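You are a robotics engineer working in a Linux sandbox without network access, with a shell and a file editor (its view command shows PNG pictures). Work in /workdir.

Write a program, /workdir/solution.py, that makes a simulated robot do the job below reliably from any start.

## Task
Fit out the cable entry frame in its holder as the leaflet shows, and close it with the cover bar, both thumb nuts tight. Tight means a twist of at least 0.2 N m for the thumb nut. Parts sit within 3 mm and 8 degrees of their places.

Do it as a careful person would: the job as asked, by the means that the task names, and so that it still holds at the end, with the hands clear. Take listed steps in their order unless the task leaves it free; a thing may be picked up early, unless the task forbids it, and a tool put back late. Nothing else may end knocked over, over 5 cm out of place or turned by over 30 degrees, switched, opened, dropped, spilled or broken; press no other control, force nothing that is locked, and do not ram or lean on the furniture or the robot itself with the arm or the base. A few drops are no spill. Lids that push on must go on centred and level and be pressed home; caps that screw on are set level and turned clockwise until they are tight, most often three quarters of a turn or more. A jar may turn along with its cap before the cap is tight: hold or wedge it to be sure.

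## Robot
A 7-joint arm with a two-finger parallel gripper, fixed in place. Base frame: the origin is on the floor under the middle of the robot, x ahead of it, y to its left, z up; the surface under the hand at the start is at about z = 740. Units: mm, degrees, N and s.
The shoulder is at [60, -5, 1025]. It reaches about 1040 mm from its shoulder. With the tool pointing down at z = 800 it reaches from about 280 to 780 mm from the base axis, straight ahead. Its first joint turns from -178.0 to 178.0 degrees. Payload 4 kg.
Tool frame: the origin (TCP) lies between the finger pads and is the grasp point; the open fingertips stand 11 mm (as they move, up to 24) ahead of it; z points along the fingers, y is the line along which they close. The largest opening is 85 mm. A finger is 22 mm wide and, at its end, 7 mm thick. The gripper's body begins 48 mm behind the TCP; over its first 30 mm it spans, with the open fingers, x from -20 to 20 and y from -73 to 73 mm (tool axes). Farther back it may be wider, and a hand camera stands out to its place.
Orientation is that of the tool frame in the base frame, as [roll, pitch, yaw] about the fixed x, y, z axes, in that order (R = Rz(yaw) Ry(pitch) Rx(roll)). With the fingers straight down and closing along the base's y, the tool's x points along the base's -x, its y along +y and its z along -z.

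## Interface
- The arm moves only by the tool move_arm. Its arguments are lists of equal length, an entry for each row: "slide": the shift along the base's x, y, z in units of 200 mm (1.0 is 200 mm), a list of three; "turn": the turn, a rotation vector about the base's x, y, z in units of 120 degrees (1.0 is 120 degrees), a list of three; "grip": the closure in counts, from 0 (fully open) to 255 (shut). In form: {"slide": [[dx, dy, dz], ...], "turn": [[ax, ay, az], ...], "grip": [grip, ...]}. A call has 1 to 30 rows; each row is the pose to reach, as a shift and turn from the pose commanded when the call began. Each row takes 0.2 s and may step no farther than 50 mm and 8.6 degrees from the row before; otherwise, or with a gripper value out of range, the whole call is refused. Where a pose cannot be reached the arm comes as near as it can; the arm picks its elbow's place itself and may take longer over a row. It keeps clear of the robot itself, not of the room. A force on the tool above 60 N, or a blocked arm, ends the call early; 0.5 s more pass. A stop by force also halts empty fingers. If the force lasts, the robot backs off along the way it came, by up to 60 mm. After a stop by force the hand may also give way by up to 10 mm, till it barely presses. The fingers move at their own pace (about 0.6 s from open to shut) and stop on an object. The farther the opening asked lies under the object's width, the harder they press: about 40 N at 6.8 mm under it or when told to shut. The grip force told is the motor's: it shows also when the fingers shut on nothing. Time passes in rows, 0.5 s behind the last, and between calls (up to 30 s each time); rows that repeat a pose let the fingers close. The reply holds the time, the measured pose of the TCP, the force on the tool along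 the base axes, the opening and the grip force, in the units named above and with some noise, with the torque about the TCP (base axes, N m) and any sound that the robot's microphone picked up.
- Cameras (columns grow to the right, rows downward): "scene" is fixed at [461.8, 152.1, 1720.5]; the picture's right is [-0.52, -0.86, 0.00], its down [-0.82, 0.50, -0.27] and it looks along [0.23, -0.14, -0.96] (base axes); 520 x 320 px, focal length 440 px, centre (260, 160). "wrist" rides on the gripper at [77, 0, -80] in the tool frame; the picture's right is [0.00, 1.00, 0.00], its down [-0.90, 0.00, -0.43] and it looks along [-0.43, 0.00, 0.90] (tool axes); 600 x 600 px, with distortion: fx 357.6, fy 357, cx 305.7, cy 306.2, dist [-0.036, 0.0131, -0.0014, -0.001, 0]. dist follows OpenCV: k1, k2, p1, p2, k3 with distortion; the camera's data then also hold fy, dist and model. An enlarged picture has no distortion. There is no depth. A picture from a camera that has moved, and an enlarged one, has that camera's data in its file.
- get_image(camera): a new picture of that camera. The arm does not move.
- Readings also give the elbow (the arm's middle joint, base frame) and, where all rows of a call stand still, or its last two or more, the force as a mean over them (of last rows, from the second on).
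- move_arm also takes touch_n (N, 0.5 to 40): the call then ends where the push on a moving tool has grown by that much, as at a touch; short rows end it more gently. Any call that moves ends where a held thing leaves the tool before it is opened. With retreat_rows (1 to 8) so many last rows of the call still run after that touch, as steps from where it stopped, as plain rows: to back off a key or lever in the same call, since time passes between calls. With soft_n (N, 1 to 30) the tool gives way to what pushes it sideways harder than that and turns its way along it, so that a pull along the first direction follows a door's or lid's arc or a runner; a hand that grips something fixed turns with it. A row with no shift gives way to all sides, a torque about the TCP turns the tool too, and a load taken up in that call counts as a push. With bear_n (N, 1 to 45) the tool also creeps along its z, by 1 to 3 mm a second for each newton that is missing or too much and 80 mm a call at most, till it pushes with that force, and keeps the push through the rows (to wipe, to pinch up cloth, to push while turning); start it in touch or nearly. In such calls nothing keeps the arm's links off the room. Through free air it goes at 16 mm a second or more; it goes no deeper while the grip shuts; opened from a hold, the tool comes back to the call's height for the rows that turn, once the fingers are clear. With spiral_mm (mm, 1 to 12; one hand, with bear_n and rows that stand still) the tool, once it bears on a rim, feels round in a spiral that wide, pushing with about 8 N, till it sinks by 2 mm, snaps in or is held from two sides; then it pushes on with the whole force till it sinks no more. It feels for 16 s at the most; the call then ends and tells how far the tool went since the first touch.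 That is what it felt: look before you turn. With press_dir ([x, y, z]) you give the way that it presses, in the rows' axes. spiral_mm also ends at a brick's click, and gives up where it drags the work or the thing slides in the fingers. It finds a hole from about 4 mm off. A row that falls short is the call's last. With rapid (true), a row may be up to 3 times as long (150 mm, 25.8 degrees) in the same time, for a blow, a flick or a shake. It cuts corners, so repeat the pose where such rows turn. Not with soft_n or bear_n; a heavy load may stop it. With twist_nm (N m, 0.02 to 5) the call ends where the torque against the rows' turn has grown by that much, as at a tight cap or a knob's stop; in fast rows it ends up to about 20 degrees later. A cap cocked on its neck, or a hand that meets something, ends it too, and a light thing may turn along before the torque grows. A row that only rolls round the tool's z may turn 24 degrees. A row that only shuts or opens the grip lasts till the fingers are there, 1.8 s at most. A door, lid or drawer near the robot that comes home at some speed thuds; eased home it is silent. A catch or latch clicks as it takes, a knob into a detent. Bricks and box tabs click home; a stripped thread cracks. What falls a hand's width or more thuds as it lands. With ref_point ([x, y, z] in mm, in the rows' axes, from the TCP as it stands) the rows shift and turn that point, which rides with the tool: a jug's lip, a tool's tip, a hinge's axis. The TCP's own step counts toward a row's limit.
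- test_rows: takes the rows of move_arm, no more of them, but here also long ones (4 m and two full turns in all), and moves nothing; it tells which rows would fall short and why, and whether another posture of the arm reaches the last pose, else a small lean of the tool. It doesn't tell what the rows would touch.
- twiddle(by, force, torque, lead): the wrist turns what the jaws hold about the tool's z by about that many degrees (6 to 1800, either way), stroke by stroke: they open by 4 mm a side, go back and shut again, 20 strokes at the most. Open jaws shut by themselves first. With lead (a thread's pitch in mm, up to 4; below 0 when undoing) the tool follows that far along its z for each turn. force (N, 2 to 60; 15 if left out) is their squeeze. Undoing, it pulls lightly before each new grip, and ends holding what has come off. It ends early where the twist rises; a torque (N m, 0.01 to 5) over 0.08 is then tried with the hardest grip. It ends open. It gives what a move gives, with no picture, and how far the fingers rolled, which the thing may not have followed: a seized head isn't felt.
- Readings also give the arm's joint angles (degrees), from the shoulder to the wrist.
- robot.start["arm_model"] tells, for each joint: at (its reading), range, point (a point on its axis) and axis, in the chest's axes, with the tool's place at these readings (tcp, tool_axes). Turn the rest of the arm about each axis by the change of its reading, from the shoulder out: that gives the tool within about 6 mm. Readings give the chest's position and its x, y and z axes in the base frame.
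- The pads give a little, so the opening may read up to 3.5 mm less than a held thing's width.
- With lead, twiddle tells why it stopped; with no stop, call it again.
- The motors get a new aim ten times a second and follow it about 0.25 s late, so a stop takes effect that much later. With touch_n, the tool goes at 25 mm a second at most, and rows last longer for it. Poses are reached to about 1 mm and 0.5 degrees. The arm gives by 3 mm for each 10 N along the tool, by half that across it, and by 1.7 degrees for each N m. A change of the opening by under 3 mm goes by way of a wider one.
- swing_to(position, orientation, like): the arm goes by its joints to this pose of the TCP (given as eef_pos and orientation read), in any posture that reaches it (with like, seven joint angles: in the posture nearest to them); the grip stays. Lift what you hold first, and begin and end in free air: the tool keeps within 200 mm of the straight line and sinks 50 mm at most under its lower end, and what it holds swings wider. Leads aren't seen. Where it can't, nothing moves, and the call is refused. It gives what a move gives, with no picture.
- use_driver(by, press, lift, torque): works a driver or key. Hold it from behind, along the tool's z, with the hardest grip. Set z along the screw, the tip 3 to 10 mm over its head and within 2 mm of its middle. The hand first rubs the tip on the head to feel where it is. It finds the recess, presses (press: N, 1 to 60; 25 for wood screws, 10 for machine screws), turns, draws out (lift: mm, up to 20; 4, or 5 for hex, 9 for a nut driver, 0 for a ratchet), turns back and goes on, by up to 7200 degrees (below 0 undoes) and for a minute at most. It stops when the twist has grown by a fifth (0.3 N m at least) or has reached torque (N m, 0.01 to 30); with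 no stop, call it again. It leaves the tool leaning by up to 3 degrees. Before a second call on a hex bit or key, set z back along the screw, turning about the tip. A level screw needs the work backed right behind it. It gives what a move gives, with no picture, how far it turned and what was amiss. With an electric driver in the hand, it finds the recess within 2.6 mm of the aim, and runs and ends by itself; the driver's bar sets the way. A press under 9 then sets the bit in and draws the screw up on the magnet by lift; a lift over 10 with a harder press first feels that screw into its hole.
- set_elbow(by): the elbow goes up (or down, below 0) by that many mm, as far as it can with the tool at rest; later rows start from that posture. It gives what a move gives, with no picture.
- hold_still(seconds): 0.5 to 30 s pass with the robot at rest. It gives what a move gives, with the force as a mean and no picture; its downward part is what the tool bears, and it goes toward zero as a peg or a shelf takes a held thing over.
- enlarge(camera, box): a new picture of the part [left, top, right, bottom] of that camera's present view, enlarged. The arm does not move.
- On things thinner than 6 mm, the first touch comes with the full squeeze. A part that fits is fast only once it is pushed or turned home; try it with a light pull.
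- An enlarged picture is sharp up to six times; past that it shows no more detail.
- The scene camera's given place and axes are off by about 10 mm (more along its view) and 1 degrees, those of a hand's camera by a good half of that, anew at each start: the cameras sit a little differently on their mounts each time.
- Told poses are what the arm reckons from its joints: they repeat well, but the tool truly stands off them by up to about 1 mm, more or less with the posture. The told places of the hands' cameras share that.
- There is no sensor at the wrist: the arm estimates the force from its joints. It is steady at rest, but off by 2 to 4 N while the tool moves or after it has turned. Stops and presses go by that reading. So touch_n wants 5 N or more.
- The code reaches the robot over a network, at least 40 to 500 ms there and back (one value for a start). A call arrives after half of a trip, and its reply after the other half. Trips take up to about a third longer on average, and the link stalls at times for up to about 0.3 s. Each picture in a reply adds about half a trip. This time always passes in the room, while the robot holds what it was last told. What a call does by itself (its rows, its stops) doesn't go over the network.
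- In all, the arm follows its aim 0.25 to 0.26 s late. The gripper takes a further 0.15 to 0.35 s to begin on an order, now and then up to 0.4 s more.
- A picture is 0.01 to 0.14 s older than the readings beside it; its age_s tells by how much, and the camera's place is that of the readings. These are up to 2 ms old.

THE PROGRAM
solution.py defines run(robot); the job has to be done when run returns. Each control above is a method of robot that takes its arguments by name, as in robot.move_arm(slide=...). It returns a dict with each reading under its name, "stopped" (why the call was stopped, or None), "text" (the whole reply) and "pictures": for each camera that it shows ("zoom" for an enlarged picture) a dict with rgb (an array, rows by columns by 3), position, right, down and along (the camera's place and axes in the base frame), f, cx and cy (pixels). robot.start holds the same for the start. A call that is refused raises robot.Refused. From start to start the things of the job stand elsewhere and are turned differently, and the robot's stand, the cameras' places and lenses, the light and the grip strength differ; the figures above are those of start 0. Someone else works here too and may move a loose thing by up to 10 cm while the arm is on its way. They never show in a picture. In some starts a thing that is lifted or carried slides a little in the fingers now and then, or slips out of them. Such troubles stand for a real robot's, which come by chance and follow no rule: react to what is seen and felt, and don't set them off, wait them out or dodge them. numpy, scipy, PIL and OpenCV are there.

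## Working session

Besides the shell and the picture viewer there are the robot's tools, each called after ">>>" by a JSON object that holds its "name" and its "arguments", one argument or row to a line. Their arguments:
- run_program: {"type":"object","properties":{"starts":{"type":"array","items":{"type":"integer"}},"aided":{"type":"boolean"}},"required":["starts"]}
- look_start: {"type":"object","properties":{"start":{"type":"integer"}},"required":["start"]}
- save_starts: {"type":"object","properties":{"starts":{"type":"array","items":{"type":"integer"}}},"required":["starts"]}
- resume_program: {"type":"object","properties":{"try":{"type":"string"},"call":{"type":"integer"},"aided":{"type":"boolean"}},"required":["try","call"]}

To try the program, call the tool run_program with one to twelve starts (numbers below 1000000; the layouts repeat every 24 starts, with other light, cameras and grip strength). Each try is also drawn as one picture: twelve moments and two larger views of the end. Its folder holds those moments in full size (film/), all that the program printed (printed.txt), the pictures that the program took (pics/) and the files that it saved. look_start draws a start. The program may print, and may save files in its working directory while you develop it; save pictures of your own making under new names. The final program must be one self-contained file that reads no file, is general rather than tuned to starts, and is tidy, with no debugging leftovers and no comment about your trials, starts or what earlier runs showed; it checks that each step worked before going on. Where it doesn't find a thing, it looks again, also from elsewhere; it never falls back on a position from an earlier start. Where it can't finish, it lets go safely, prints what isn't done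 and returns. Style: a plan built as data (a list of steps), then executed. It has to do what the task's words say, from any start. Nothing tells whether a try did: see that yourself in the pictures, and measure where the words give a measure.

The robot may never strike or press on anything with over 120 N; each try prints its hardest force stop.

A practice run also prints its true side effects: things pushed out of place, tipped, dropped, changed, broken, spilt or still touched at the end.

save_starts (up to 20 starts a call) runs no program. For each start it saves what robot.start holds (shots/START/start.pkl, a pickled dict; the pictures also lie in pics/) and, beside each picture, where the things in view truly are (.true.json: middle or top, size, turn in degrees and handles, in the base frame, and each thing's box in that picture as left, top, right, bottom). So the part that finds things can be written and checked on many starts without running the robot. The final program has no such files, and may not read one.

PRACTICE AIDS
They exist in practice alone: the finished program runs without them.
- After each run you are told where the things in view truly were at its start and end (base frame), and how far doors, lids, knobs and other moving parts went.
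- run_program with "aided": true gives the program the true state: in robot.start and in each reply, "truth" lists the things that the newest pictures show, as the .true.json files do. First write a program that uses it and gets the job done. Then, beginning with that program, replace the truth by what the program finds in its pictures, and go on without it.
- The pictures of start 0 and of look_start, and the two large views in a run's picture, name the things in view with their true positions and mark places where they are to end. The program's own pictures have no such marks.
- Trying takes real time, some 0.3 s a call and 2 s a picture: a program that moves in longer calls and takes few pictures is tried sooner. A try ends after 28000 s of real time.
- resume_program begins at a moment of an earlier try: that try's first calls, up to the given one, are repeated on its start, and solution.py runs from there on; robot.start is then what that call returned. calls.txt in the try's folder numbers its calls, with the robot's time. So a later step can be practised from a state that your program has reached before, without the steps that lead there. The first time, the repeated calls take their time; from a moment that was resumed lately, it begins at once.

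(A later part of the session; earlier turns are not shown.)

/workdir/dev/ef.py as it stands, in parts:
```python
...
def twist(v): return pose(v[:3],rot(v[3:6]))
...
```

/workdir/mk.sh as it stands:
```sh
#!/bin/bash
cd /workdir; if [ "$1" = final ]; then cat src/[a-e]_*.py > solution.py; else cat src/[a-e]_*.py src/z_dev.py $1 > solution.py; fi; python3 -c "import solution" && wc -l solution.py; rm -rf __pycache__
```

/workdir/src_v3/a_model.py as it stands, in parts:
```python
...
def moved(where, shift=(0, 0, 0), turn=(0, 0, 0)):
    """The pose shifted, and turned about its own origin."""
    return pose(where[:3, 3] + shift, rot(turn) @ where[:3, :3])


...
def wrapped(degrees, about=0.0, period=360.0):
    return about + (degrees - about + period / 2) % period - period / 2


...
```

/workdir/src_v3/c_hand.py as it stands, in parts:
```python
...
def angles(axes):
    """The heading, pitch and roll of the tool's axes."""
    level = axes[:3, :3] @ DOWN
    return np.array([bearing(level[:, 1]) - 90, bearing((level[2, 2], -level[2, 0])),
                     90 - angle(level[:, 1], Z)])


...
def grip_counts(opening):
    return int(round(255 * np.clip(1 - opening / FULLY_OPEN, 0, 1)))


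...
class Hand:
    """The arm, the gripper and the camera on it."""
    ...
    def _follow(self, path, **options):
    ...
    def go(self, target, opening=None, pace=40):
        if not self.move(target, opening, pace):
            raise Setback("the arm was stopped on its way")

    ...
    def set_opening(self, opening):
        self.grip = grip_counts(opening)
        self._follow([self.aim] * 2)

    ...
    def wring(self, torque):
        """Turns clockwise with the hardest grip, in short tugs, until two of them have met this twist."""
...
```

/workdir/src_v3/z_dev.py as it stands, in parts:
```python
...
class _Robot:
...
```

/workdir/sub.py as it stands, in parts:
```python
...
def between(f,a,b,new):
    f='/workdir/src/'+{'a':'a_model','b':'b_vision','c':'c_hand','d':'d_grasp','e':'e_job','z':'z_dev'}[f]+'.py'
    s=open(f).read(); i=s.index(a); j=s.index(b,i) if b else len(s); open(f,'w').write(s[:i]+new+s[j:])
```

View /tmp/m1.png

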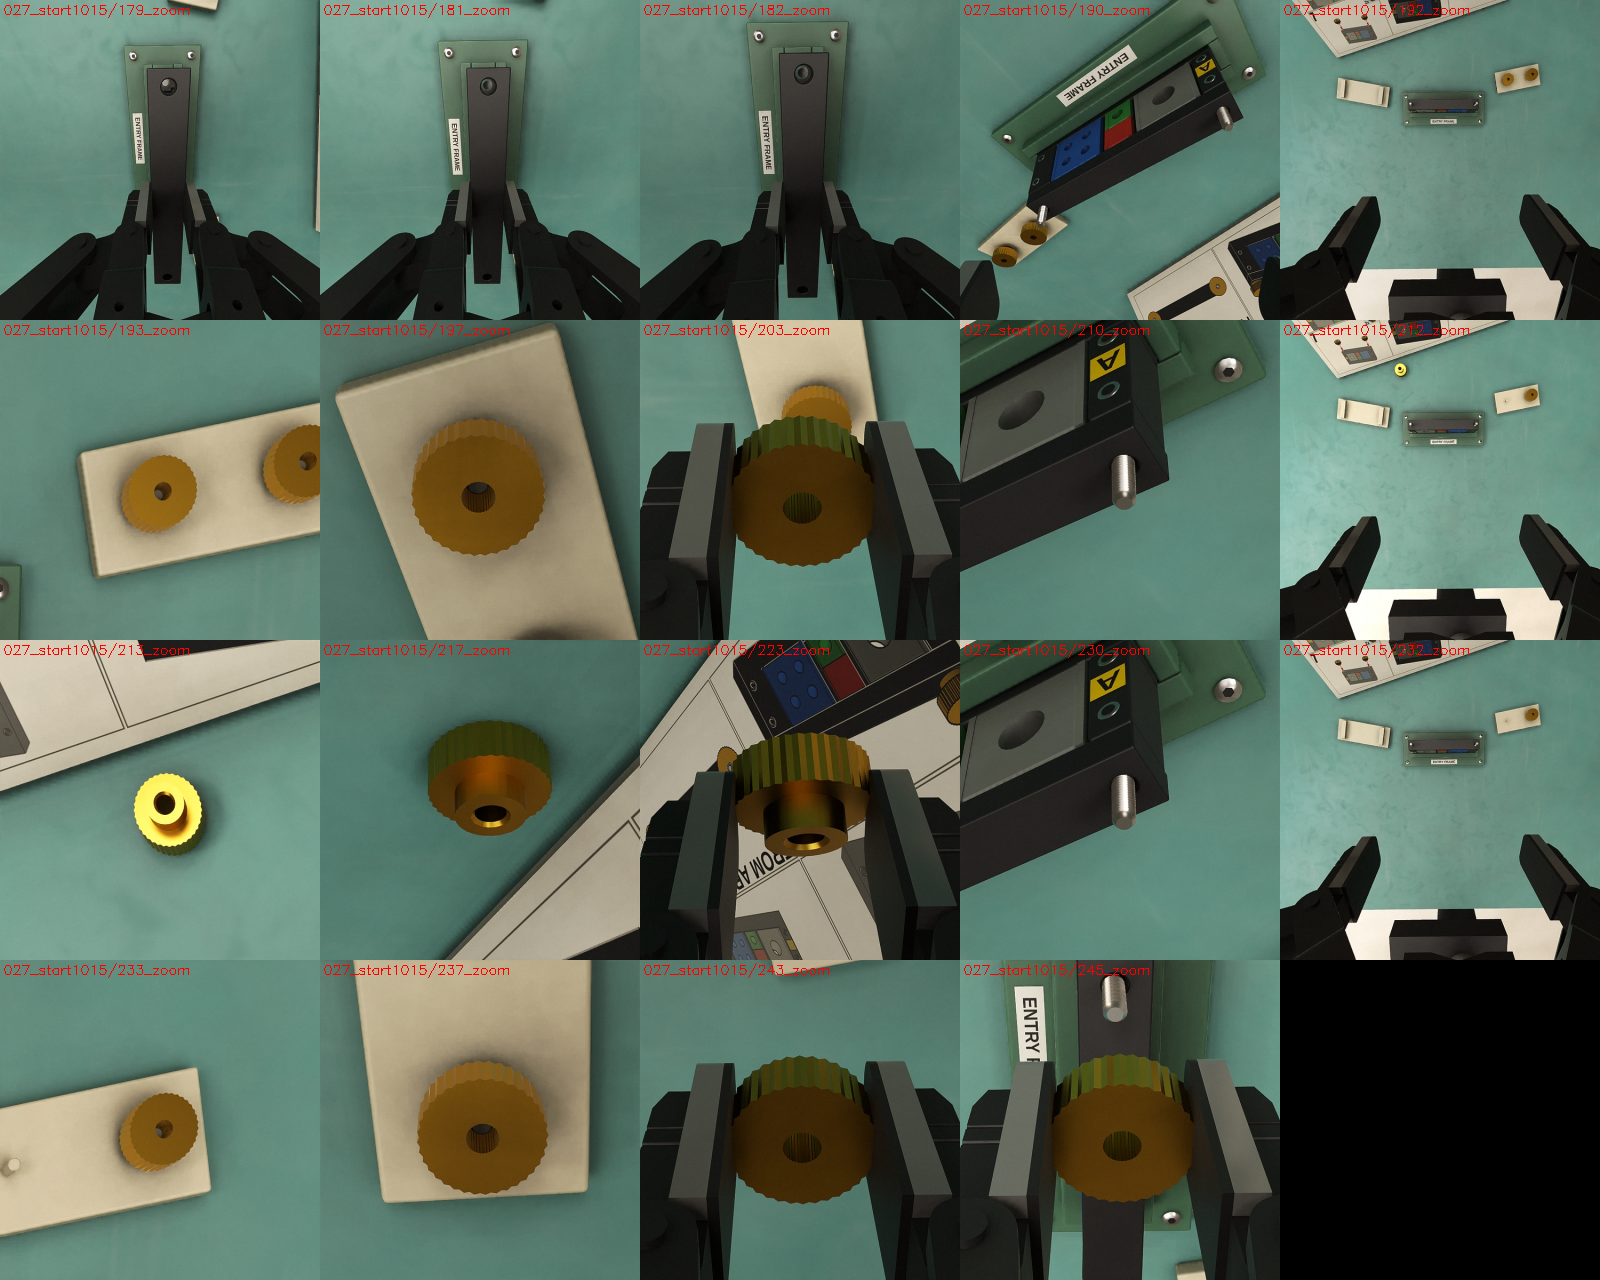

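View /tmp/m2.png

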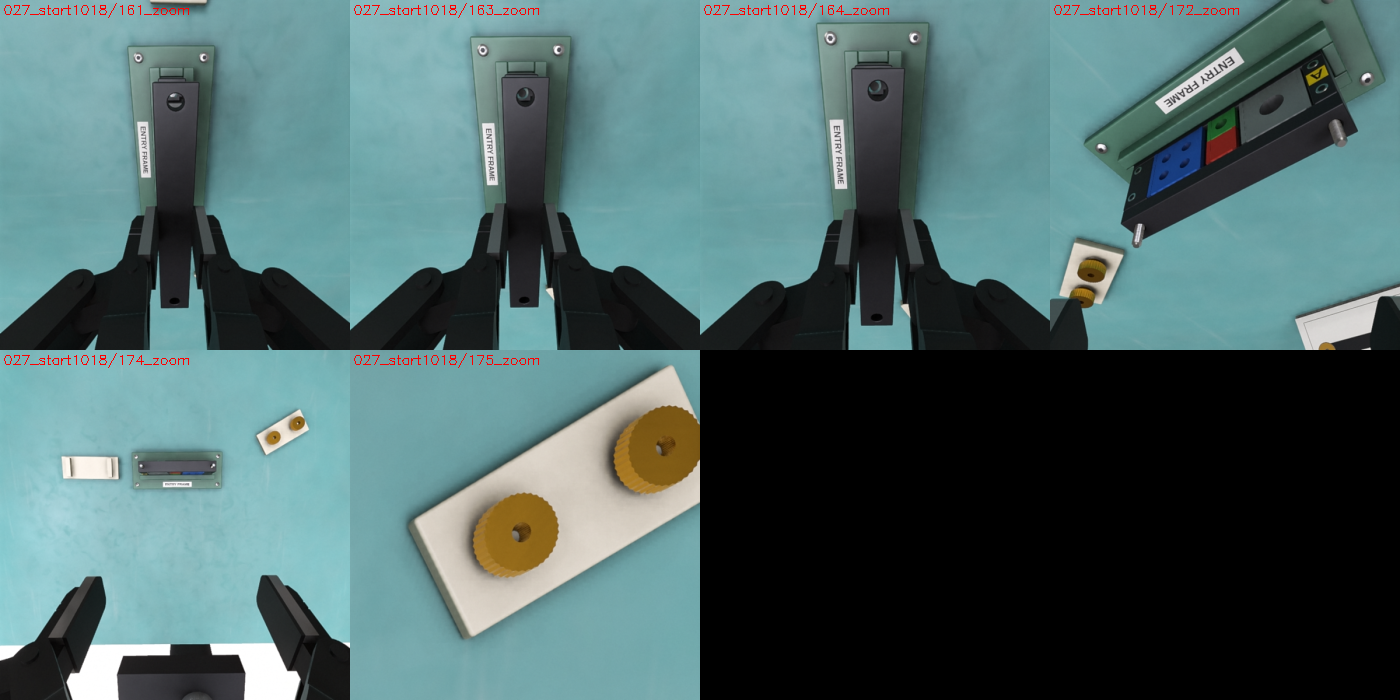

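```bash
cd /workdir && cp -r src src_v4 && cp solution.py solution_v4_final.py && grep -ho -i "sound[^#]*\|heard[^#]*" runs/02[3-6]_*/log.txt | cut -c1-60 | sort | uniq -c | sort -rn | head; ls dev; cat lg.sh; cat dev/resume*.py 2>/dev/null | head -40
```

```text
     45 heard: thud
      3 heard: thud stopped in row 8: the held thing left the tool; 
      3 heard: thud stopped in row 6: the held thing left the tool; 
      1 heard: thud stopped in row 30: the held thing left the tool;
      1 heard: thud stopped in row 16: the held thing left the tool;
      1 heard: thud stopped in row 10: the held thing left the tool;
bar0.png
blue0.png
blue1.png
blue2.png
brass.py
cal.pkl
cands.py
cands0.pkl
cands1.pkl
cands2.py
drops.py
ef.py
g20_0.png
g32_0.png
g45_0.png
g65_0.png
g85_0.png
geo1.py
geo2.py
geo3.py
geo4.py
geo5.py
geo6.py
geo7.py
geo8.py
gr.py
green0.png
green1.png
green2.png
grey0.png
grey1.png
grey2.png
held.py
insp.py
lib.py
m0.pkl
moved.py
n1_in0.png
n1_pre0.png
n1_t30.png
n2_pre0.png
nut1.py
o0.png
o1.png
o10.png
o11.png
o12.png
o13.png
o2.png
o3.png
o4.png
o5.png
o6.png
o7.png
o8.png
o9.png
poses.pkl
poses2.pkl
red0.png
red1.png
red2.png
rows.pkl
seat.py
st.py
state.py
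t1.py
t2.py
x.py
x1.py
x2.py
#!/bin/bash
# lg.sh run 'from step' 'to step' : condensed log
sed -n "/STEP $2/,/STEP ${3:-zzz}/p" /workdir/runs/$1/log.txt | grep "^FIT\|SETB\|DROP\|move 10\|move 8\|stopp" | sed 's/ F \[.*\] Tz [-0-9.]*//; s/ t [0-9.]* / /; s/j3.7 [-0-9]* [-0-9]*//; s/\.[0-9]\([], )]\)/\1/g; s/FIT f[0-9]* //; s/  */ /g' | cut -c1-125
```

```bash
cd /workdir && cat > solution.py <<'E'
def run(robot):
    print(robot.start["text"])
    for i in range(14):
        r = robot.get_image(camera="scene")
        print(r.get("time"), [(t["centre"], t["tilt"]) for t in r.get("truth", []) if "nut" in t["name"] and "board" not in t["name"]])
        if i > 3: robot.hold_still(seconds=0.5)
E
```

```text
(no output)
```

>>> {"name": "resume_program", "arguments": {
  "try": "027_start1015",
  "call": 187,
  "aided": true
}}

```text
start 1015: the program ran to its end; ended at 462 s after 24 calls; force stops 0; side effects: entry nut on the floor; picture: runs/028_start1015/film.png
truly, at the start (base frame, mm): large grey grommet middle [535.0, 134.0, 761.0], turned -127.0 degrees; large blue grommet middle [541.0, -90.0, 761.0], turned -101.0 degrees; small green grommet middle [627.0, 343.0, 750.0], turned -97.0 degrees; small red grommet middle [617.0, -145.0, 750.0], turned -121.0 degrees; cover bar middle [730.0, 243.0, 761.0], turned -101.0 degrees; thumb nut middle [753.0, -100.0, 755.0], turned -79.0 degrees; thumb nut middle [763.0, -155.0, 755.0], turned -79.0 degrees; bar rest middle [730.0, 243.0, 748.0], turned -101.0 degrees; entry frame middle [690.0, 50.0, 790.0], turned -90.0 degrees
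truly, at the end (base frame, mm): large grey grommet middle [690.0, 89.0, 785.0], turned -90.0 degrees; large blue grommet middle [690.0, 19.0, 785.0], turned -90.0 degrees; cover bar middle [691.0, 50.0, 811.0], turned -90.0 degrees; thumb nut middle [763.0, -155.0, 755.0], turned -79.0 degrees; bar rest middle [730.0, 243.0, 748.0], turned -101.0 degrees; entry frame middle [690.0, 50.0, 790.0], turned -90.0 degrees; leaflet middle [961.0, 125.0, 873.0], turned -73.0 degrees; nut board middle [758.0, -127.0, 748.0], turned -79.0 degrees
time: 449.5
eef_pos: [691.9, 192.5, 889.7]
orientation: [-179.8, -21.6, 104.3]
ft_force: [-0.1, -2.9, -0.5]
torque: [0.22, 0.1, 0.19]
grip_width: 0.0
gripper_force: 18.1
joint angles: [3.3, 59.2, -11.4, 43.4, -11.8, 80.2, 97.2]
elbow: [421.0, 15.8, 1240.9]
joints allow a turn about the tool's z of: [290.0, -90.0]
chest position: [0.1, -0.2, 1024.6]
chest axes: [[1.0, 0.0, 0.0], [0.0, 1.0, 0.0], [0.0, 0.0, 1.0]]
heard: thud
stopped in row 13: the held thing left the tool; the commanded pose is now the measured one
None [([349.0, 268.0, 753.0], 90), ([763.0, -155.0, 755.0], 0)]
None [([285.0, 272.0, 753.0], 90), ([763.0, -155.0, 755.0], 0)]
None [([224.0, 277.0, 738.0], 90), ([763.0, -155.0, 755.0], 0)]
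None [([163.0, 281.0, 583.0], 90), ([763.0, -155.0, 755.0], 0)]
None [([102.0, 285.0, 263.0], 90), ([763.0, -155.0, 755.0], 0)]
None [([-349.0, 317.0, 112.0], 90), ([763.0, -155.0, 755.0], 0)]
None [([-651.0, 333.0, 13.0], 90), ([763.0, -155.0, 755.0], 0)]
None [([-871.0, 342.0, 13.0], 90), ([763.0, -155.0, 755.0], 0)]
None [([-1037.0, 349.0, 13.0], 90), ([763.0, -155.0, 755.0], 0)]
None [([-1150.0, 352.0, 13.0], 90), ([763.0, -155.0, 755.0], 0)]
None [([-1210.0, 354.0, 13.0], 90), ([763.0, -155.0, 755.0], 0)]
None [([-1220.0, 355.0, 13.0], 90), ([763.0, -155.0, 755.0], 0)]
None [([-1220.0, 355.0, 13.0], 90), ([763.0, -155.0, 755.0], 0)]
None [([-1220.0, 355.0, 13.0], 90), ([763.0, -155.0, 755.0], 0)]
```

```bash
cd /workdir && ./mk.sh final && cmp solution.py runs/027_start1008/solution.py && echo same
```

```text
1390 solution.py
same
```

>>> {"name": "run_program", "arguments": {
  "starts": [1020,1021,1022,1023,1024,1025,1026,1027,1028,1029,1030,1031],
  "aided": false
}}

```text
start 1020: the program ran to its end; ended at 814 s after 247 calls; force stops 0; side effects: none; picture: runs/029_start1020/film.png
truly, at the start (base frame, mm): large grey grommet middle [615.0, 172.0, 761.0], turned -83.0 degrees; large blue grommet middle [573.0, -70.0, 761.0], turned -86.0 degrees; small green grommet middle [594.0, 242.0, 750.0], turned -82.0 degrees; small red grommet middle [639.0, -104.0, 750.0], turned -101.0 degrees; cover bar middle [823.0, 150.0, 761.0], turned -91.0 degrees; thumb nut middle [699.0, -133.0, 755.0], turned -85.0 degrees; thumb nut middle [705.0, -189.0, 755.0], turned -85.0 degrees
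truly, at the end (base frame, mm): large grey grommet middle [690.0, 89.0, 785.0], turned -90.0 degrees; large blue grommet middle [690.0, 19.0, 785.0], turned -90.0 degrees; small green grommet middle [690.0, 54.0, 774.0], turned -90.0 degrees; small red grommet middle [690.0, 54.0, 795.0], turned -90.0 degrees; cover bar middle [690.0, 50.0, 811.0], turned -90.0 degrees; thumb nut middle [690.0, -16.0, 824.0], turned -119.0 degrees; thumb nut middle [690.0, 116.0, 824.0], turned -117.0 degrees; entry frame middle [690.0, 50.0, 790.0], turned -90.0 degrees; nut board middle [702.0, -161.0, 748.0], turned -85.0 degrees
The frame is fitted out and closed, and both thumb nuts are tight.

start 1021: the program ran to its end; ended at 844 s after 241 calls; force stops 0; side effects: none; picture: runs/029_start1021/film.png
truly, at the start (base frame, mm): large grey grommet middle [683.0, 243.0, 761.0], turned -112.0 degrees; large blue grommet middle [562.0, -20.0, 761.0], turned -81.0 degrees; small green grommet middle [585.0, 191.0, 750.0], turned -97.0 degrees; small red grommet middle [524.0, -172.0, 750.0], turned -94.0 degrees; cover bar middle [779.0, 265.0, 761.0], turned -91.0 degrees; thumb nut middle [731.0, -144.0, 755.0], turned -69.0 degrees; thumb nut middle [751.0, -197.0, 755.0], turned -69.0 degrees; entry frame middle [690.0, 50.0, 790.0], turned -90.0 degrees
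truly, at the end (base frame, mm): large grey grommet middle [691.0, 88.0, 785.0], turned -90.0 degrees; large blue grommet middle [690.0, 19.0, 785.0], turned -90.0 degrees; small green grommet middle [690.0, 54.0, 774.0], turned -90.0 degrees; small red grommet middle [690.0, 54.0, 795.0], turned -90.0 degrees; cover bar middle [690.0, 50.0, 811.0], turned -90.0 degrees; thumb nut middle [690.0, 116.0, 824.0], turned -105.0 degrees; thumb nut middle [690.0, -16.0, 824.0], turned -104.0 degrees; entry frame middle [690.0, 50.0, 790.0], turned -90.0 degrees
The frame is fitted out and closed, and both thumb nuts are tight.

start 1022: the program ran to its end; ended at 944 s after 303 calls; force stops 0; side effects: none; picture: runs/029_start1022/film.png
truly, at the start (base frame, mm): large grey grommet middle [602.0, 80.0, 761.0], turned -94.0 degrees; large blue grommet middle [570.0, -119.0, 761.0], turned -114.0 degrees; small green grommet middle [687.0, 282.0, 750.0], turned -86.0 degrees; small red grommet middle [669.0, -231.0, 750.0], turned -122.0 degrees; cover bar middle [773.0, 250.0, 761.0], turned -76.0 degrees; thumb nut middle [787.0, -42.0, 755.0], turned -95.0 degrees; thumb nut middle [782.0, -98.0, 755.0], turned -95.0 degrees
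truly, at the end (base frame, mm): large grey grommet middle [690.0, 89.0, 785.0], turned -90.0 degrees; large blue grommet middle [690.0, 19.0, 785.0], turned -90.0 degrees; small green grommet middle [690.0, 53.0, 774.0], turned -90.0 degrees; small red grommet middle [690.0, 53.0, 795.0], turned -91.0 degrees; cover bar middle [691.0, 49.0, 811.0], turned -90.0 degrees; thumb nut middle [690.0, 116.0, 824.0], turned 121.0 degrees; thumb nut middle [690.0, -16.0, 824.0], turned -144.0 degrees; entry frame middle [690.0, 50.0, 790.0], turned -90.0 degrees; nut board middle [785.0, -70.0, 748.0], turned -95.0 degrees
The frame is fitted out and closed, and both thumb nuts are tight.

start 1023: the program ran to its end; ended at 865 s after 245 calls; force stops 0; side effects: none; picture: runs/029_start1023/film.png
truly, at the start (base frame, mm): large grey grommet middle [594.0, 209.0, 761.0], turned -85.0 degrees; large blue grommet middle [646.0, -140.0, 761.0], turned -84.0 degrees; small green grommet middle [552.0, 322.0, 750.0], turned -105.0 degrees; small red grommet middle [556.0, -198.0, 750.0], turned -68.0 degrees; cover bar middle [751.0, 218.0, 761.0], turned -62.0 degrees; thumb nut middle [717.0, -174.0, 755.0], turned -53.0 degrees; thumb nut middle [751.0, -219.0, 755.0], turned -53.0 degrees
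truly, at the end (base frame, mm): large grey grommet middle [690.0, 89.0, 785.0], turned -90.0 degrees; large blue grommet middle [690.0, 19.0, 785.0], turned -90.0 degrees; small green grommet middle [690.0, 54.0, 774.0], turned -90.0 degrees; small red grommet middle [690.0, 54.0, 795.0], turned -90.0 degrees; cover bar middle [690.0, 49.0, 811.0], turned -90.0 degrees; thumb nut middle [690.0, 116.0, 824.0], turned -96.0 degrees; thumb nut middle [690.0, -16.0, 824.0], turned -110.0 degrees; entry frame middle [690.0, 50.0, 790.0], turned -90.0 degrees; bar rest middle [751.0, 218.0, 748.0], turned -62.0 degrees
fit the green grommet: the small green grommet is not in the fingers
The frame is fitted out and closed, and both thumb nuts are tight.

start 1024: the program ran to its end; ended at 872 s after 238 calls; force stops 0; side effects: none; picture: runs/029_start1024/film.png
truly, at the start (base frame, mm): large grey grommet middle [708.0, 201.0, 761.0], turned -94.0 degrees; large blue grommet middle [598.0, 6.0, 761.0], turned -69.0 degrees; small green grommet middle [644.0, 337.0, 750.0], turned -67.0 degrees; small red grommet middle [609.0, -189.0, 750.0], turned -130.0 degrees; cover bar middle [832.0, 207.0, 761.0], turned -127.0 degrees; thumb nut middle [733.0, -120.0, 755.0], turned -119.0 degrees; thumb nut middle [706.0, -169.0, 755.0], turned -119.0 degrees; entry frame middle [690.0, 50.0, 790.0], turned -90.0 degrees; nut board middle [720.0, -144.0, 748.0], turned -119.0 degrees
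truly, at the end (base frame, mm): large grey grommet middle [691.0, 88.0, 785.0], turned -90.0 degrees; large blue grommet middle [690.0, 18.0, 785.0], turned -90.0 degrees; small green grommet middle [690.0, 53.0, 774.0], turned -90.0 degrees; small red grommet middle [690.0, 53.0, 795.0], turned -90.0 degrees; cover bar middle [690.0, 49.0, 811.0], turned -90.0 degrees; thumb nut middle [690.0, -16.0, 824.0], turned -154.0 degrees; thumb nut middle [690.0, 116.0, 824.0], turned -152.0 degrees; entry frame middle [690.0, 50.0, 790.0], turned -90.0 degrees; nut board middle [720.0, -144.0, 748.0], turned -119.0 degrees
The frame is fitted out and closed, and both thumb nuts are tight.

start 1025: the program ran to its end; ended at 836 s after 246 calls; force stops 0; side effects: none; picture: runs/029_start1025/film.png
truly, at the start (base frame, mm): large grey grommet middle [525.0, 157.0, 761.0], turned -73.0 degrees; large blue grommet middle [572.0, -48.0, 761.0], turned -62.0 degrees; small green grommet middle [576.0, 302.0, 750.0], turned -71.0 degrees; small red grommet middle [607.0, -143.0, 750.0], turned -113.0 degrees; cover bar middle [711.0, 280.0, 761.0], turned -111.0 degrees; thumb nut middle [752.0, -113.0, 755.0], turned -107.0 degrees; thumb nut middle [736.0, -167.0, 755.0], turned -107.0 degrees
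truly, at the end (base frame, mm): large grey grommet middle [690.0, 88.0, 785.0], turned -90.0 degrees; large blue grommet middle [690.0, 19.0, 785.0], turned -90.0 degrees; small green grommet middle [690.0, 54.0, 774.0], turned -90.0 degrees; small red grommet middle [690.0, 54.0, 795.0], turned -90.0 degrees; cover bar middle [690.0, 50.0, 811.0], turned -90.0 degrees; thumb nut middle [690.0, 116.0, 824.0], turned -131.0 degrees; thumb nut middle [690.0, -16.0, 824.0], turned -131.0 degrees; entry frame middle [690.0, 50.0, 790.0], turned -90.0 degrees
The frame is fitted out and closed, and both thumb nuts are tight.

start 1026: the program ran to its end; ended at 1050 s after 388 calls; force stops 0; side effects: none; picture: runs/029_start1026/film.png
truly, at the start (base frame, mm): large grey grommet middle [512.0, 184.0, 761.0], turned -121.0 degrees; large blue grommet middle [592.0, -88.0, 761.0], turned -79.0 degrees; small green grommet middle [637.0, 306.0, 750.0], turned -72.0 degrees; small red grommet middle [628.0, -176.0, 750.0], turned -114.0 degrees; cover bar middle [738.0, 304.0, 761.0], turned -54.0 degrees; thumb nut middle [715.0, -179.0, 755.0], turned -99.0 degrees; thumb nut middle [707.0, -234.0, 755.0], turned -99.0 degrees; entry frame middle [690.0, 50.0, 790.0], turned -90.0 degrees; nut board middle [711.0, -207.0, 748.0], turned -99.0 degrees
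truly, at the end (base frame, mm): large grey grommet middle [690.0, 89.0, 785.0], turned -90.0 degrees; large blue grommet middle [690.0, 19.0, 785.0], turned -90.0 degrees; small green grommet middle [690.0, 53.0, 774.0], turned -90.0 degrees; small red grommet middle [690.0, 54.0, 795.0], turned -90.0 degrees; cover bar middle [690.0, 49.0, 811.0], turned -90.0 degrees; thumb nut middle [690.0, 116.0, 824.0], turned -120.0 degrees; thumb nut middle [690.0, -16.0, 824.0], turned -124.0 degrees; entry frame middle [690.0, 50.0, 790.0], turned -90.0 degrees
tighten the second thumb nut: the thumb nut is not tight on the bar
The frame is fitted out and closed, and both thumb nuts are tight.

start 1027: the program ran to its end; ended at 945 s after 329 calls; force stops 0; side effects: none; picture: runs/029_start1027/film.png
truly, at the start (base frame, mm): large grey grommet middle [582.0, 155.0, 761.0], turned -80.0 degrees; large blue grommet middle [616.0, -119.0, 761.0], turned -90.0 degrees; small green grommet middle [573.0, 238.0, 750.0], turned -72.0 degrees; small red grommet middle [531.0, -104.0, 750.0], turned -57.0 degrees; cover bar middle [799.0, 301.0, 761.0], turned -85.0 degrees; thumb nut middle [746.0, -168.0, 755.0], turned -99.0 degrees; thumb nut middle [737.0, -224.0, 755.0], turned -99.0 degrees
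truly, at the end (base frame, mm): large grey grommet middle [690.0, 89.0, 785.0], turned -90.0 degrees; large blue grommet middle [690.0, 19.0, 785.0], turned -90.0 degrees; small green grommet middle [690.0, 54.0, 774.0], turned -90.0 degrees; small red grommet middle [690.0, 54.0, 795.0], turned -90.0 degrees; cover bar middle [690.0, 50.0, 811.0], turned -91.0 degrees; thumb nut middle [690.0, -16.0, 824.0], turned -123.0 degrees; thumb nut middle [690.0, 116.0, 824.0], turned -123.0 degrees; entry frame middle [690.0, 50.0, 790.0], turned -90.0 degrees
fit the cover bar: the cover bar needs another grasp
The frame is fitted out and closed, and both thumb nuts are tight.

start 1028: the program ran to its end; ended at 1085 s after 348 calls; force stops 0; side effects: none; picture: runs/029_start1028/film.png
truly, at the start (base frame, mm): large grey grommet middle [636.0, 230.0, 761.0], turned -92.0 degrees; large blue grommet middle [546.0, 4.0, 761.0], turned -124.0 degrees; small green grommet middle [588.0, 213.0, 750.0], turned -120.0 degrees; small red grommet middle [609.0, -227.0, 750.0], turned -62.0 degrees; cover bar middle [720.0, 236.0, 761.0], turned -85.0 degrees; thumb nut middle [754.0, -121.0, 755.0], turned -109.0 degrees; thumb nut middle [736.0, -174.0, 755.0], turned -109.0 degrees; nut board middle [745.0, -148.0, 748.0], turned -109.0 degrees; entry frame middle [690.0, 50.0, 790.0], turned -90.0 degrees
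truly, at the end (base frame, mm): large grey grommet middle [690.0, 89.0, 785.0], turned -90.0 degrees; large blue grommet middle [690.0, 20.0, 785.0], turned -90.0 degrees; small green grommet middle [690.0, 55.0, 774.0], turned -90.0 degrees; small red grommet middle [690.0, 55.0, 795.0], turned -90.0 degrees; cover bar middle [690.0, 50.0, 811.0], turned -90.0 degrees; thumb nut middle [690.0, 116.0, 824.0], turned -132.0 degrees; thumb nut middle [690.0, -16.0, 824.0], turned -130.0 degrees; entry frame middle [690.0, 50.0, 790.0], turned -90.0 degrees; bar rest middle [720.0, 236.0, 748.0], turned -85.0 degrees
The frame is fitted out and closed, and both thumb nuts are tight.

start 1029: the program ran to its end; ended at 832 s after 244 calls; force stops 0; side effects: none; picture: runs/029_start1029/film.png
truly, at the start (base frame, mm): large grey grommet middle [529.0, 145.0, 761.0], turned -62.0 degrees; large blue grommet middle [522.0, -74.0, 761.0], turned -66.0 degrees; small green grommet middle [657.0, 337.0, 750.0], turned -59.0 degrees; small red grommet middle [664.0, -173.0, 750.0], turned -92.0 degrees; cover bar middle [763.0, 234.0, 761.0], turned -94.0 degrees; thumb nut middle [759.0, -110.0, 755.0], turned -114.0 degrees; thumb nut middle [736.0, -161.0, 755.0], turned -114.0 degrees; nut board middle [747.0, -136.0, 748.0], turned -114.0 degrees; entry frame middle [690.0, 50.0, 790.0], turned -90.0 degrees
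truly, at the end (base frame, mm): large grey grommet middle [690.0, 88.0, 785.0], turned -90.0 degrees; large blue grommet middle [690.0, 19.0, 785.0], turned -90.0 degrees; small green grommet middle [690.0, 54.0, 774.0], turned -90.0 degrees; small red grommet middle [690.0, 54.0, 795.0], turned -90.0 degrees; cover bar middle [690.0, 50.0, 811.0], turned -91.0 degrees; thumb nut middle [690.0, 116.0, 824.0], turned -145.0 degrees; thumb nut middle [690.0, -16.0, 824.0], turned -145.0 degrees; entry frame middle [690.0, 50.0, 790.0], turned -90.0 degrees; nut board middle [747.0, -136.0, 748.0], turned -114.0 degrees
The frame is fitted out and closed, and both thumb nuts are tight.

start 1030: the program ran to its end; ended at 870 s after 269 calls; force stops 0; side effects: none; picture: runs/029_start1030/film.png
truly, at the start (base frame, mm): large grey grommet middle [567.0, 117.0, 761.0], turned -116.0 degrees; large blue grommet middle [652.0, -129.0, 761.0], turned -62.0 degrees; small green grommet middle [704.0, 230.0, 750.0], turned -115.0 degrees; small red grommet middle [589.0, -96.0, 750.0], turned -100.0 degrees; cover bar middle [809.0, 247.0, 761.0], turned -117.0 degrees; thumb nut middle [758.0, -105.0, 755.0], turned -110.0 degrees; thumb nut middle [739.0, -158.0, 755.0], turned -110.0 degrees; entry frame middle [690.0, 50.0, 790.0], turned -90.0 degrees; nut board middle [748.0, -131.0, 748.0], turned -110.0 degrees
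truly, at the end (base frame, mm): large grey grommet middle [690.0, 88.0, 785.0], turned -90.0 degrees; large blue grommet middle [690.0, 18.0, 785.0], turned -90.0 degrees; small green grommet middle [690.0, 53.0, 774.0], turned -90.0 degrees; small red grommet middle [690.0, 53.0, 795.0], turned -90.0 degrees; cover bar middle [690.0, 50.0, 811.0], turned -90.0 degrees; thumb nut middle [690.0, 116.0, 824.0], turned -135.0 degrees; thumb nut middle [690.0, -16.0, 824.0], turned -132.0 degrees; entry frame middle [690.0, 50.0, 790.0], turned -90.0 degrees; nut board middle [748.0, -131.0, 748.0], turned -110.0 degrees
fit the cover bar: the cover bar is not in the fingers
The frame is fitted out and closed, and both thumb nuts are tight.

start 1031: the program ran to its end; ended at 843 s after 237 calls; force stops 0; side effects: none; picture: runs/029_start1031/film.png
truly, at the start (base frame, mm): large grey grommet middle [543.0, 108.0, 761.0], turned -120.0 degrees; large blue grommet middle [515.0, -23.0, 761.0], turned -105.0 degrees; small green grommet middle [575.0, 320.0, 750.0], turned -125.0 degrees; small red grommet middle [519.0, -197.0, 750.0], turned -108.0 degrees; cover bar middle [790.0, 276.0, 761.0], turned -83.0 degrees; thumb nut middle [720.0, -117.0, 755.0], turned -80.0 degrees; thumb nut middle [731.0, -172.0, 755.0], turned -80.0 degrees; entry frame middle [690.0, 50.0, 790.0], turned -90.0 degrees; nut board middle [725.0, -144.0, 748.0], turned -80.0 degrees
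truly, at the end (base frame, mm): large grey grommet middle [690.0, 89.0, 785.0], turned -90.0 degrees; large blue grommet middle [690.0, 19.0, 785.0], turned -90.0 degrees; small green grommet middle [690.0, 54.0, 774.0], turned -90.0 degrees; small red grommet middle [690.0, 54.0, 795.0], turned -90.0 degrees; cover bar middle [690.0, 50.0, 811.0], turned -90.0 degrees; thumb nut middle [690.0, -16.0, 824.0], turned -118.0 degrees; thumb nut middle [690.0, 116.0, 824.0], turned -117.0 degrees; entry frame middle [690.0, 50.0, 790.0], turned -90.0 degrees; nut board middle [725.0, -144.0, 748.0], turned -80.0 degrees
The frame is fitted out and closed, and both thumb nuts are tight.
```

```bash
cd /workdir && for s in 1022 1026 1028; do echo == $s; python3 - <<E
from itertools import groupby
L=[l.split() for l in open('runs/029_start$s/calls.txt')]
L=[l for l in L if l[0].isdigit()]
i=[k for k,l in enumerate(L) if l[3]=='twiddle'][0]
o=[]
for k,g in groupby(L[i:],key=lambda l:l[3]):
    g=list(g); 
    if k=='twiddle' or len(g)>5: o.append('%s x%d #%s@%s'%(k[:4],len(g),g[0][0],g[0][1]))
print(' | '.join(o))
E
done; grep -h WRING runs/02[0-6]_*/log.txt | awk '{print $4}' | sort -n | uniq -c | paste -sd' '; cat rep.py | head -40
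```

```text
== 1022
twid x1 #172@452.6 | twid x1 #174@521.4 | twid x1 #176@559.3 | move x66 #177@564.7 | twid x1 #273@790.1 | twid x1 #275@859.4 | twid x1 #278@897.7 | move x23 #279@903.0
== 1026
twid x1 #172@432.3 | twid x1 #174@501.1 | twid x1 #176@537.7 | move x17 #177@542.3 | twid x1 #224@694.0 | twid x1 #226@762.5 | twid x1 #229@800.5 | move x124 #230@805.1 | twid x1 #360@1005.2 | move x26 #361@1007.3
== 1028
twid x1 #168@461.1 | twid x1 #170@530.2 | twid x1 #172@567.8 | move x109 #173@572.8 | twid x1 #312@877.0 | twid x1 #314@946.5 | twid x1 #317@1029.5 | move x29 #318@1032.9
      2 21       3 22       1 23       4 24       2 25       8 26       2 28       3 29       3 30       2 31       5 32       5 33       2 34       5 35       5 36       4 37       4 38       2 40       2 41       2 42       2 44
import sys,glob,re,os
for d in sorted(glob.glob(f'/workdir/runs/{sys.argv[1]}_start*'),key=lambda s:int(s.split('start')[1])):
    if not os.path.exists(d+'/log.txt'): continue
    L=open(d+'/log.txt').read().split('\n'); print('==',d.split('/')[-1])
    step=''
    for i,l in enumerate(L):
        if l.startswith('STEP'): step=l[5:].split(' cpu')[0]
        if l.startswith('SETBACK'):
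            prev=[x for x in L[:i] if x.startswith('  #')][-1]
            nxt=[x for x in L[i:] if x.startswith('FIT')]
            m=re.match(r'\s*(#\d+).*?(\[.*?\]).* w (\S+) j3/7 \S+ \S+(.*)',prev)
            print('  ',l[8:],'|',m[1],m[2],m[3],m[4][:50],'| then',nxt[0][nxt[0].find('[(['):] if nxt and '[([' in nxt[0] else '')
        if l.startswith('LINE_UP') and '(0, 0)' not in l: print('  ',l)
```

```bash
cd /workdir && cat > dev/wr.py <<'E'


def run(robot):
    r = _Robot(robot); hand = Hand(r); hand.grip = grip_counts(hand.opening)
    home, opening = hand.aim, hand.opening
    def yaw():
        p = robot.get_image(camera='wrist')
        return [(t['centre'][2], t['yaw']) for t in p['truth'] if t['name'] == 'thumb nut' and norm(np.array(t['centre'][:2]) - home[:2, 3]) < 10]
    print('open', opening, yaw())
    for rep in range(2):
        out = []
        for turn in (64, *[8] * 12):
            hand.set_opening(0)
            hand._follow([moved(hand.aim, turn=-part * Z) for part in range(8, turn + 1, 8)])
            loaded, gf = hand.reading["torque"][2], hand.reading['gripper_force']
            hand.set_opening(opening)
            out.append('%.2f' % (loaded - hand.reading["torque"][2]))
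        print(gf, *out, yaw())
        hand.go(home)
E
./mk.sh dev/wr.py
```

```text
1506 solution.py
```

>>> {"name": "resume_program", "arguments": {
  "try": "029_start1026",
  "call": 230,
  "aided": true
}}

```text
start 1026: the program ran to its end; ended at 915 s after 85 calls; force stops 0; side effects: none; picture: runs/030_start1026/film.png
truly, at the start (base frame, mm): large grey grommet middle [512.0, 184.0, 761.0], turned -121.0 degrees; large blue grommet middle [592.0, -88.0, 761.0], turned -79.0 degrees; small green grommet middle [637.0, 306.0, 750.0], turned -72.0 degrees; small red grommet middle [628.0, -176.0, 750.0], turned -114.0 degrees; cover bar middle [738.0, 304.0, 761.0], turned -54.0 degrees; thumb nut middle [715.0, -179.0, 755.0], turned -99.0 degrees; thumb nut middle [707.0, -234.0, 755.0], turned -99.0 degrees; entry frame middle [690.0, 50.0, 790.0], turned -90.0 degrees; nut board middle [711.0, -207.0, 748.0], turned -99.0 degrees
truly, at the end (base frame, mm): large grey grommet middle [690.0, 88.0, 785.0], turned -90.0 degrees; cover bar middle [690.0, 50.0, 811.0], turned -90.0 degrees; thumb nut middle [690.0, 116.0, 824.0], turned -120.0 degrees; thumb nut middle [690.0, -16.0, 824.0], turned -121.0 degrees; entry frame middle [690.0, 50.0, 790.0], turned -90.0 degrees; nut board middle [711.0, -207.0, 748.0], turned -99.0 degrees; leaflet middle [1004.0, -36.0, 873.0], turned -104.0 degrees; bar rest middle [738.0, 304.0, 748.0], turned -54.0 degrees
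open 36.3 [(824.0, -118.0)]
21.2 0.09 0.11 0.30 0.09 0.06 0.09 0.18 0.18 0.04 0.22 0.20 0.11 0.09 [(824.0, -120.0)]
21.2 0.07 0.01 0.16 0.11 0.14 0.02 0.19 0.13 -0.07 -0.01 0.14 0.06 -0.05 [(824.0, -121.0)]
```

>>> {"name": "resume_program", "arguments": {
  "try": "029_start1028",
  "call": 173,
  "aided": true
}}

```text
start 1028: the program ran to its end; ended at 699 s after 85 calls; force stops 0; side effects: none; picture: runs/031_start1028/film.png
truly, at the start (base frame, mm): large grey grommet middle [636.0, 230.0, 761.0], turned -92.0 degrees; large blue grommet middle [546.0, 4.0, 761.0], turned -124.0 degrees; small green grommet middle [588.0, 213.0, 750.0], turned -120.0 degrees; small red grommet middle [609.0, -227.0, 750.0], turned -62.0 degrees; cover bar middle [720.0, 236.0, 761.0], turned -85.0 degrees; thumb nut middle [754.0, -121.0, 755.0], turned -109.0 degrees; thumb nut middle [736.0, -174.0, 755.0], turned -109.0 degrees; nut board middle [745.0, -148.0, 748.0], turned -109.0 degrees; entry frame middle [690.0, 50.0, 790.0], turned -90.0 degrees
truly, at the end (base frame, mm): large grey grommet middle [690.0, 90.0, 785.0], turned -90.0 degrees; cover bar middle [690.0, 50.0, 811.0], turned -90.0 degrees; thumb nut middle [690.0, 116.0, 824.0], turned -131.0 degrees; thumb nut middle [736.0, -174.0, 755.0], turned -109.0 degrees; entry frame middle [690.0, 50.0, 790.0], turned -90.0 degrees; bar rest middle [720.0, 236.0, 748.0], turned -85.0 degrees; leaflet middle [946.0, -21.0, 873.0], turned -99.0 degrees; nut board middle [745.0, -148.0, 748.0], turned -109.0 degrees
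open 35.6 [(824.0, -128.0)]
21.2 0.19 0.05 0.00 0.26 0.05 0.08 -0.03 0.23 0.06 0.06 0.08 0.06 0.12 [(824.0, -130.0)]
20.7 0.16 0.03 0.03 0.22 0.13 0.13 -0.01 0.19 0.14 0.05 0.03 0.19 0.06 [(824.0, -131.0)]
```

```bash
cd /workdir && cat > dev/wr.py <<'E'


def run(robot):
    r = _Robot(robot); hand = Hand(r); hand.grip = grip_counts(hand.opening)
    home, opening = hand.aim, hand.opening
    def yaw():
        p = robot.get_image(camera='wrist')
        return [(t['centre'][2], t['yaw']) for t in p['truth'] if t['name'] == 'thumb nut' and norm(np.array(t['centre'][:2]) - home[:2, 3]) < 10]
    print('open', opening, yaw())
    for step in (3, 8):
      for shut in (0, 1):
        for tw in (.1, .15, .2, .25, .3, .35, .4, .5):
            out = []
            for rep in range(3):
                if shut: hand.set_opening(0)
                a = angles(hand.tool)[0]
                hand._follow([moved(hand.aim, turn=-part * Z) for part in range(step, 49, step)], twist_nm=tw)
                out.append('%s%d' % ('S' if hand.reading['stopped'] else '-', wrapped(a - angles(hand.tool)[0])))
                if shut: hand.set_opening(opening)
                hand.go(home)
            print('step', step, 'shut', shut, tw, *out, yaw() if shut else '')
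E
./mk.sh dev/wr.py
```

```text
1508 solution.py
```

>>> {"name": "resume_program", "arguments": {
  "try": "029_start1026",
  "call": 230,
  "aided": true
}}

```text
start 1026: the program ran to its end; ended at 1401 s after 307 calls; force stops 0; side effects: none; picture: runs/032_start1026/film.png
truly, at the start (base frame, mm): large grey grommet middle [512.0, 184.0, 761.0], turned -121.0 degrees; large blue grommet middle [592.0, -88.0, 761.0], turned -79.0 degrees; small green grommet middle [637.0, 306.0, 750.0], turned -72.0 degrees; small red grommet middle [628.0, -176.0, 750.0], turned -114.0 degrees; cover bar middle [738.0, 304.0, 761.0], turned -54.0 degrees; thumb nut middle [715.0, -179.0, 755.0], turned -99.0 degrees; thumb nut middle [707.0, -234.0, 755.0], turned -99.0 degrees; entry frame middle [690.0, 50.0, 790.0], turned -90.0 degrees; nut board middle [711.0, -207.0, 748.0], turned -99.0 degrees
truly, at the end (base frame, mm): large grey grommet middle [690.0, 89.0, 785.0], turned -90.0 degrees; cover bar middle [690.0, 49.0, 811.0], turned -90.0 degrees; thumb nut middle [690.0, 116.0, 824.0], turned -120.0 degrees; thumb nut middle [690.0, -16.0, 824.0], turned -127.0 degrees; entry frame middle [690.0, 50.0, 790.0], turned -90.0 degrees; nut board middle [711.0, -207.0, 748.0], turned -99.0 degrees; leaflet middle [1004.0, -36.0, 873.0], turned -104.0 degrees; bar rest middle [738.0, 304.0, 748.0], turned -54.0 degrees
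open 36.3 [(824.0, -118.0)]
step 3 shut 0 0.1 S37 S6 S17 
step 3 shut 0 0.15 S7 S20 S20 
step 3 shut 0 0.2 -47 -48 -47 
step 3 shut 0 0.25 -47 -47 -48 
step 3 shut 0 0.3 -48 -48 -48 
step 3 shut 0 0.35 -47 -48 -47 
step 3 shut 0 0.4 -48 -48 -48 
step 3 shut 0 0.5 -48 -47 -48 
step 3 shut 1 0.1 S13 S1 S13 [(824.0, -117.0)]
step 3 shut 1 0.15 S12 S3 S11 [(824.0, -117.0)]
step 3 shut 1 0.2 S14 S14 S11 [(824.0, -117.0)]
step 3 shut 1 0.25 S14 S13 S15 [(824.0, -118.0)]
step 3 shut 1 0.3 S17 -47 S19 [(824.0, -120.0)]
step 3 shut 1 0.35 -47 -47 S20 [(824.0, -122.0)]
step 3 shut 1 0.4 -47 -47 -47 [(824.0, -123.0)]
step 3 shut 1 0.5 -47 -47 -47 [(824.0, -125.0)]
step 8 shut 0 0.1 S19 -48 -48 
step 8 shut 0 0.15 -48 -48 S23 
step 8 shut 0 0.2 S47 -48 -47 
step 8 shut 0 0.25 -48 -47 -48 
step 8 shut 0 0.3 -47 -47 -48 
step 8 shut 0 0.35 -48 -47 -48 
step 8 shut 0 0.4 -48 -47 -48 
step 8 shut 0 0.5 -47 -48 -47 
step 8 shut 1 0.1 S1 S1 S1 [(824.0, -124.0)]
step 8 shut 1 0.15 S1 S2 S18 [(824.0, -124.0)]
step 8 shut 1 0.2 S6 S23 S25 [(824.0, -124.0)]
step 8 shut 1 0.25 S22 S20 -48 [(824.0, -125.0)]
step 8 shut 1 0.3 -47 S23 -47 [(824.0, -126.0)]
step 8 shut 1 0.35 S23 -48 -47 [(824.0, -126.0)]
step 8 shut 1 0.4 -48 -48 -48 [(824.0, -127.0)]
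step 8 shut 1 0.5 -47 -47 -47 [(824.0, -127.0)]
```

>>> {"name": "resume_program", "arguments": {
  "try": "029_start1026",
  "call": 223,
  "aided": true
}}

```text
start 1026: the program ran to its end; ended at 1278 s after 307 calls; force stops 0; side effects: none; picture: runs/033_start1026/film.png
truly, at the start (base frame, mm): large grey grommet middle [512.0, 184.0, 761.0], turned -121.0 degrees; large blue grommet middle [592.0, -88.0, 761.0], turned -79.0 degrees; small green grommet middle [637.0, 306.0, 750.0], turned -72.0 degrees; small red grommet middle [628.0, -176.0, 750.0], turned -114.0 degrees; cover bar middle [738.0, 304.0, 761.0], turned -54.0 degrees; thumb nut middle [715.0, -179.0, 755.0], turned -99.0 degrees; thumb nut middle [707.0, -234.0, 755.0], turned -99.0 degrees; entry frame middle [690.0, 50.0, 790.0], turned -90.0 degrees; nut board middle [711.0, -207.0, 748.0], turned -99.0 degrees
truly, at the end (base frame, mm): large grey grommet middle [690.0, 89.0, 785.0], turned -90.0 degrees; cover bar middle [690.0, 49.0, 811.0], turned -90.0 degrees; thumb nut middle [690.0, 116.0, 824.0], turned -120.0 degrees; thumb nut middle [690.0, -16.0, 824.0], turned -118.0 degrees; entry frame middle [690.0, 50.0, 790.0], turned -90.0 degrees; nut board middle [711.0, -207.0, 748.0], turned -99.0 degrees; leaflet middle [1004.0, -36.0, 873.0], turned -104.0 degrees; bar rest middle [738.0, 304.0, 748.0], turned -54.0 degrees
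open 36.0 [(830.0, -100.0)]
step 3 shut 0 0.1 S26 -47 S7 
step 3 shut 0 0.15 -47 S3 -47 
step 3 shut 0 0.2 -47 -47 -47 
step 3 shut 0 0.25 -47 -47 -47 
step 3 shut 0 0.3 -48 -48 -47 
step 3 shut 0 0.35 -47 -48 -48 
step 3 shut 0 0.4 -48 -47 -47 
step 3 shut 0 0.5 -47 -47 -47 
step 3 shut 1 0.1 S39 -48 S10 [(830.0, 164.0)]
step 3 shut 1 0.15 -47 S25 -47 [(830.0, 43.0)]
step 3 shut 1 0.2 S47 -48 -48 [(829.0, -101.0)]
step 3 shut 1 0.25 -47 -47 -48 [(829.0, 116.0)]
step 3 shut 1 0.3 -48 -48 -47 [(829.0, -28.0)]
step 3 shut 1 0.35 -48 -47 -47 [(828.0, -172.0)]
step 3 shut 1 0.4 -47 -48 -47 [(828.0, 45.0)]
step 3 shut 1 0.5 -48 -47 -47 [(827.0, -99.0)]
step 8 shut 0 0.1 -47 S46 -48 
step 8 shut 0 0.15 -48 -48 -48 
step 8 shut 0 0.2 -48 -47 -48 
step 8 shut 0 0.25 -48 -47 -48 
step 8 shut 0 0.3 -48 -48 -48 
step 8 shut 0 0.35 -47 -47 -48 
step 8 shut 0 0.4 -48 -48 -47 
step 8 shut 0 0.5 -47 -47 -47 
step 8 shut 1 0.1 -47 -47 -47 [(827.0, 118.0)]
step 8 shut 1 0.15 S46 -47 -48 [(827.0, -23.0)]
step 8 shut 1 0.2 -47 -48 -48 [(826.0, -167.0)]
step 8 shut 1 0.25 -47 -48 -48 [(826.0, 50.0)]
step 8 shut 1 0.3 -47 -47 -48 [(825.0, -94.0)]
step 8 shut 1 0.35 -48 -47 -47 [(825.0, 122.0)]
step 8 shut 1 0.4 -47 -47 -47 [(825.0, -21.0)]
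step 8 shut 1 0.5 -48 -47 -47 [(824.0, -118.0)]
```

```bash
cd /workdir && grep -h "stopped" runs/032_start1026/log.txt | sed 's/.*j3\/7//' | cut -c1-140 | sort | uniq -c | sort -rn | head -4
python3 - <<'E'
from sub import *
between('c', '    def wring(self, torque):', None, '''    def wring(self, torque):
        """One slow clockwise stroke with the hardest grip. Tells whether it met this twist."""
        opening = self.opening
        self.set_opening(0)
        self._follow([moved(self.aim, turn=-turn * Z) for turn in range(3, 49, 3)], twist_nm=torque)
        met = "torque" in (self.reading["stopped"] or "")
        self.set_opening(opening)
        return met
''')
E
tail -n 16 src/c_hand.py; head -n 4 src/d_grasp.py
cat > dev/wr.py <<'E'


def run(robot):
    r = _Robot(robot); hand = Hand(r); hand.grip = grip_counts(hand.opening)
    hand.set_opening(0)
    hand._follow([moved(hand.aim, turn=-part * Z) for part in range(3, 49, 3)], twist_nm=.25)
    print(repr(hand.reading['stopped'])); print(hand.reading['text'].split('\n')[-2:])
E
./mk.sh dev/wr.py
```

```text
      4  -17 81 stopped in row 2: the torque grew by the amount asked; the commanded pose i
      3  -14 71 stopped in row 6: the torque grew by the amount asked; the commanded pose i
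      3  -12 61 stopped in row 5: the torque grew by the amount asked; the commanded pose i
      2  -17 80 stopped in row 2: the torque grew by the amount asked; the commanded pose i
        return Picture(data, pose(self.tool[:3, 3], axes), self.mount, self.opening)

    def spin(self, degrees, torque, lead):
        """Spins what is between the fingers clockwise. Gives how far, and whether it came to a stop."""
        self.reading = self.robot.twiddle(by=degrees, torque=torque, lead=lead)
        self.aim = self.tool
        return self.reading["fingers rolled"], bool(self.reading["stopped"])

    def wring(self, torque):
        """One slow clockwise stroke with the hardest grip. Tells whether it met this twist."""
        opening = self.opening
        self.set_opening(0)
        self._follow([moved(self.aim, turn=-turn * Z) for turn in range(3, 49, 3)], twist_nm=torque)
        met = "torque" in (self.reading["stopped"] or "")
        self.set_opening(opening)
        return met


# ---------------------------------------------------------------- grasps

1490 solution.py
```

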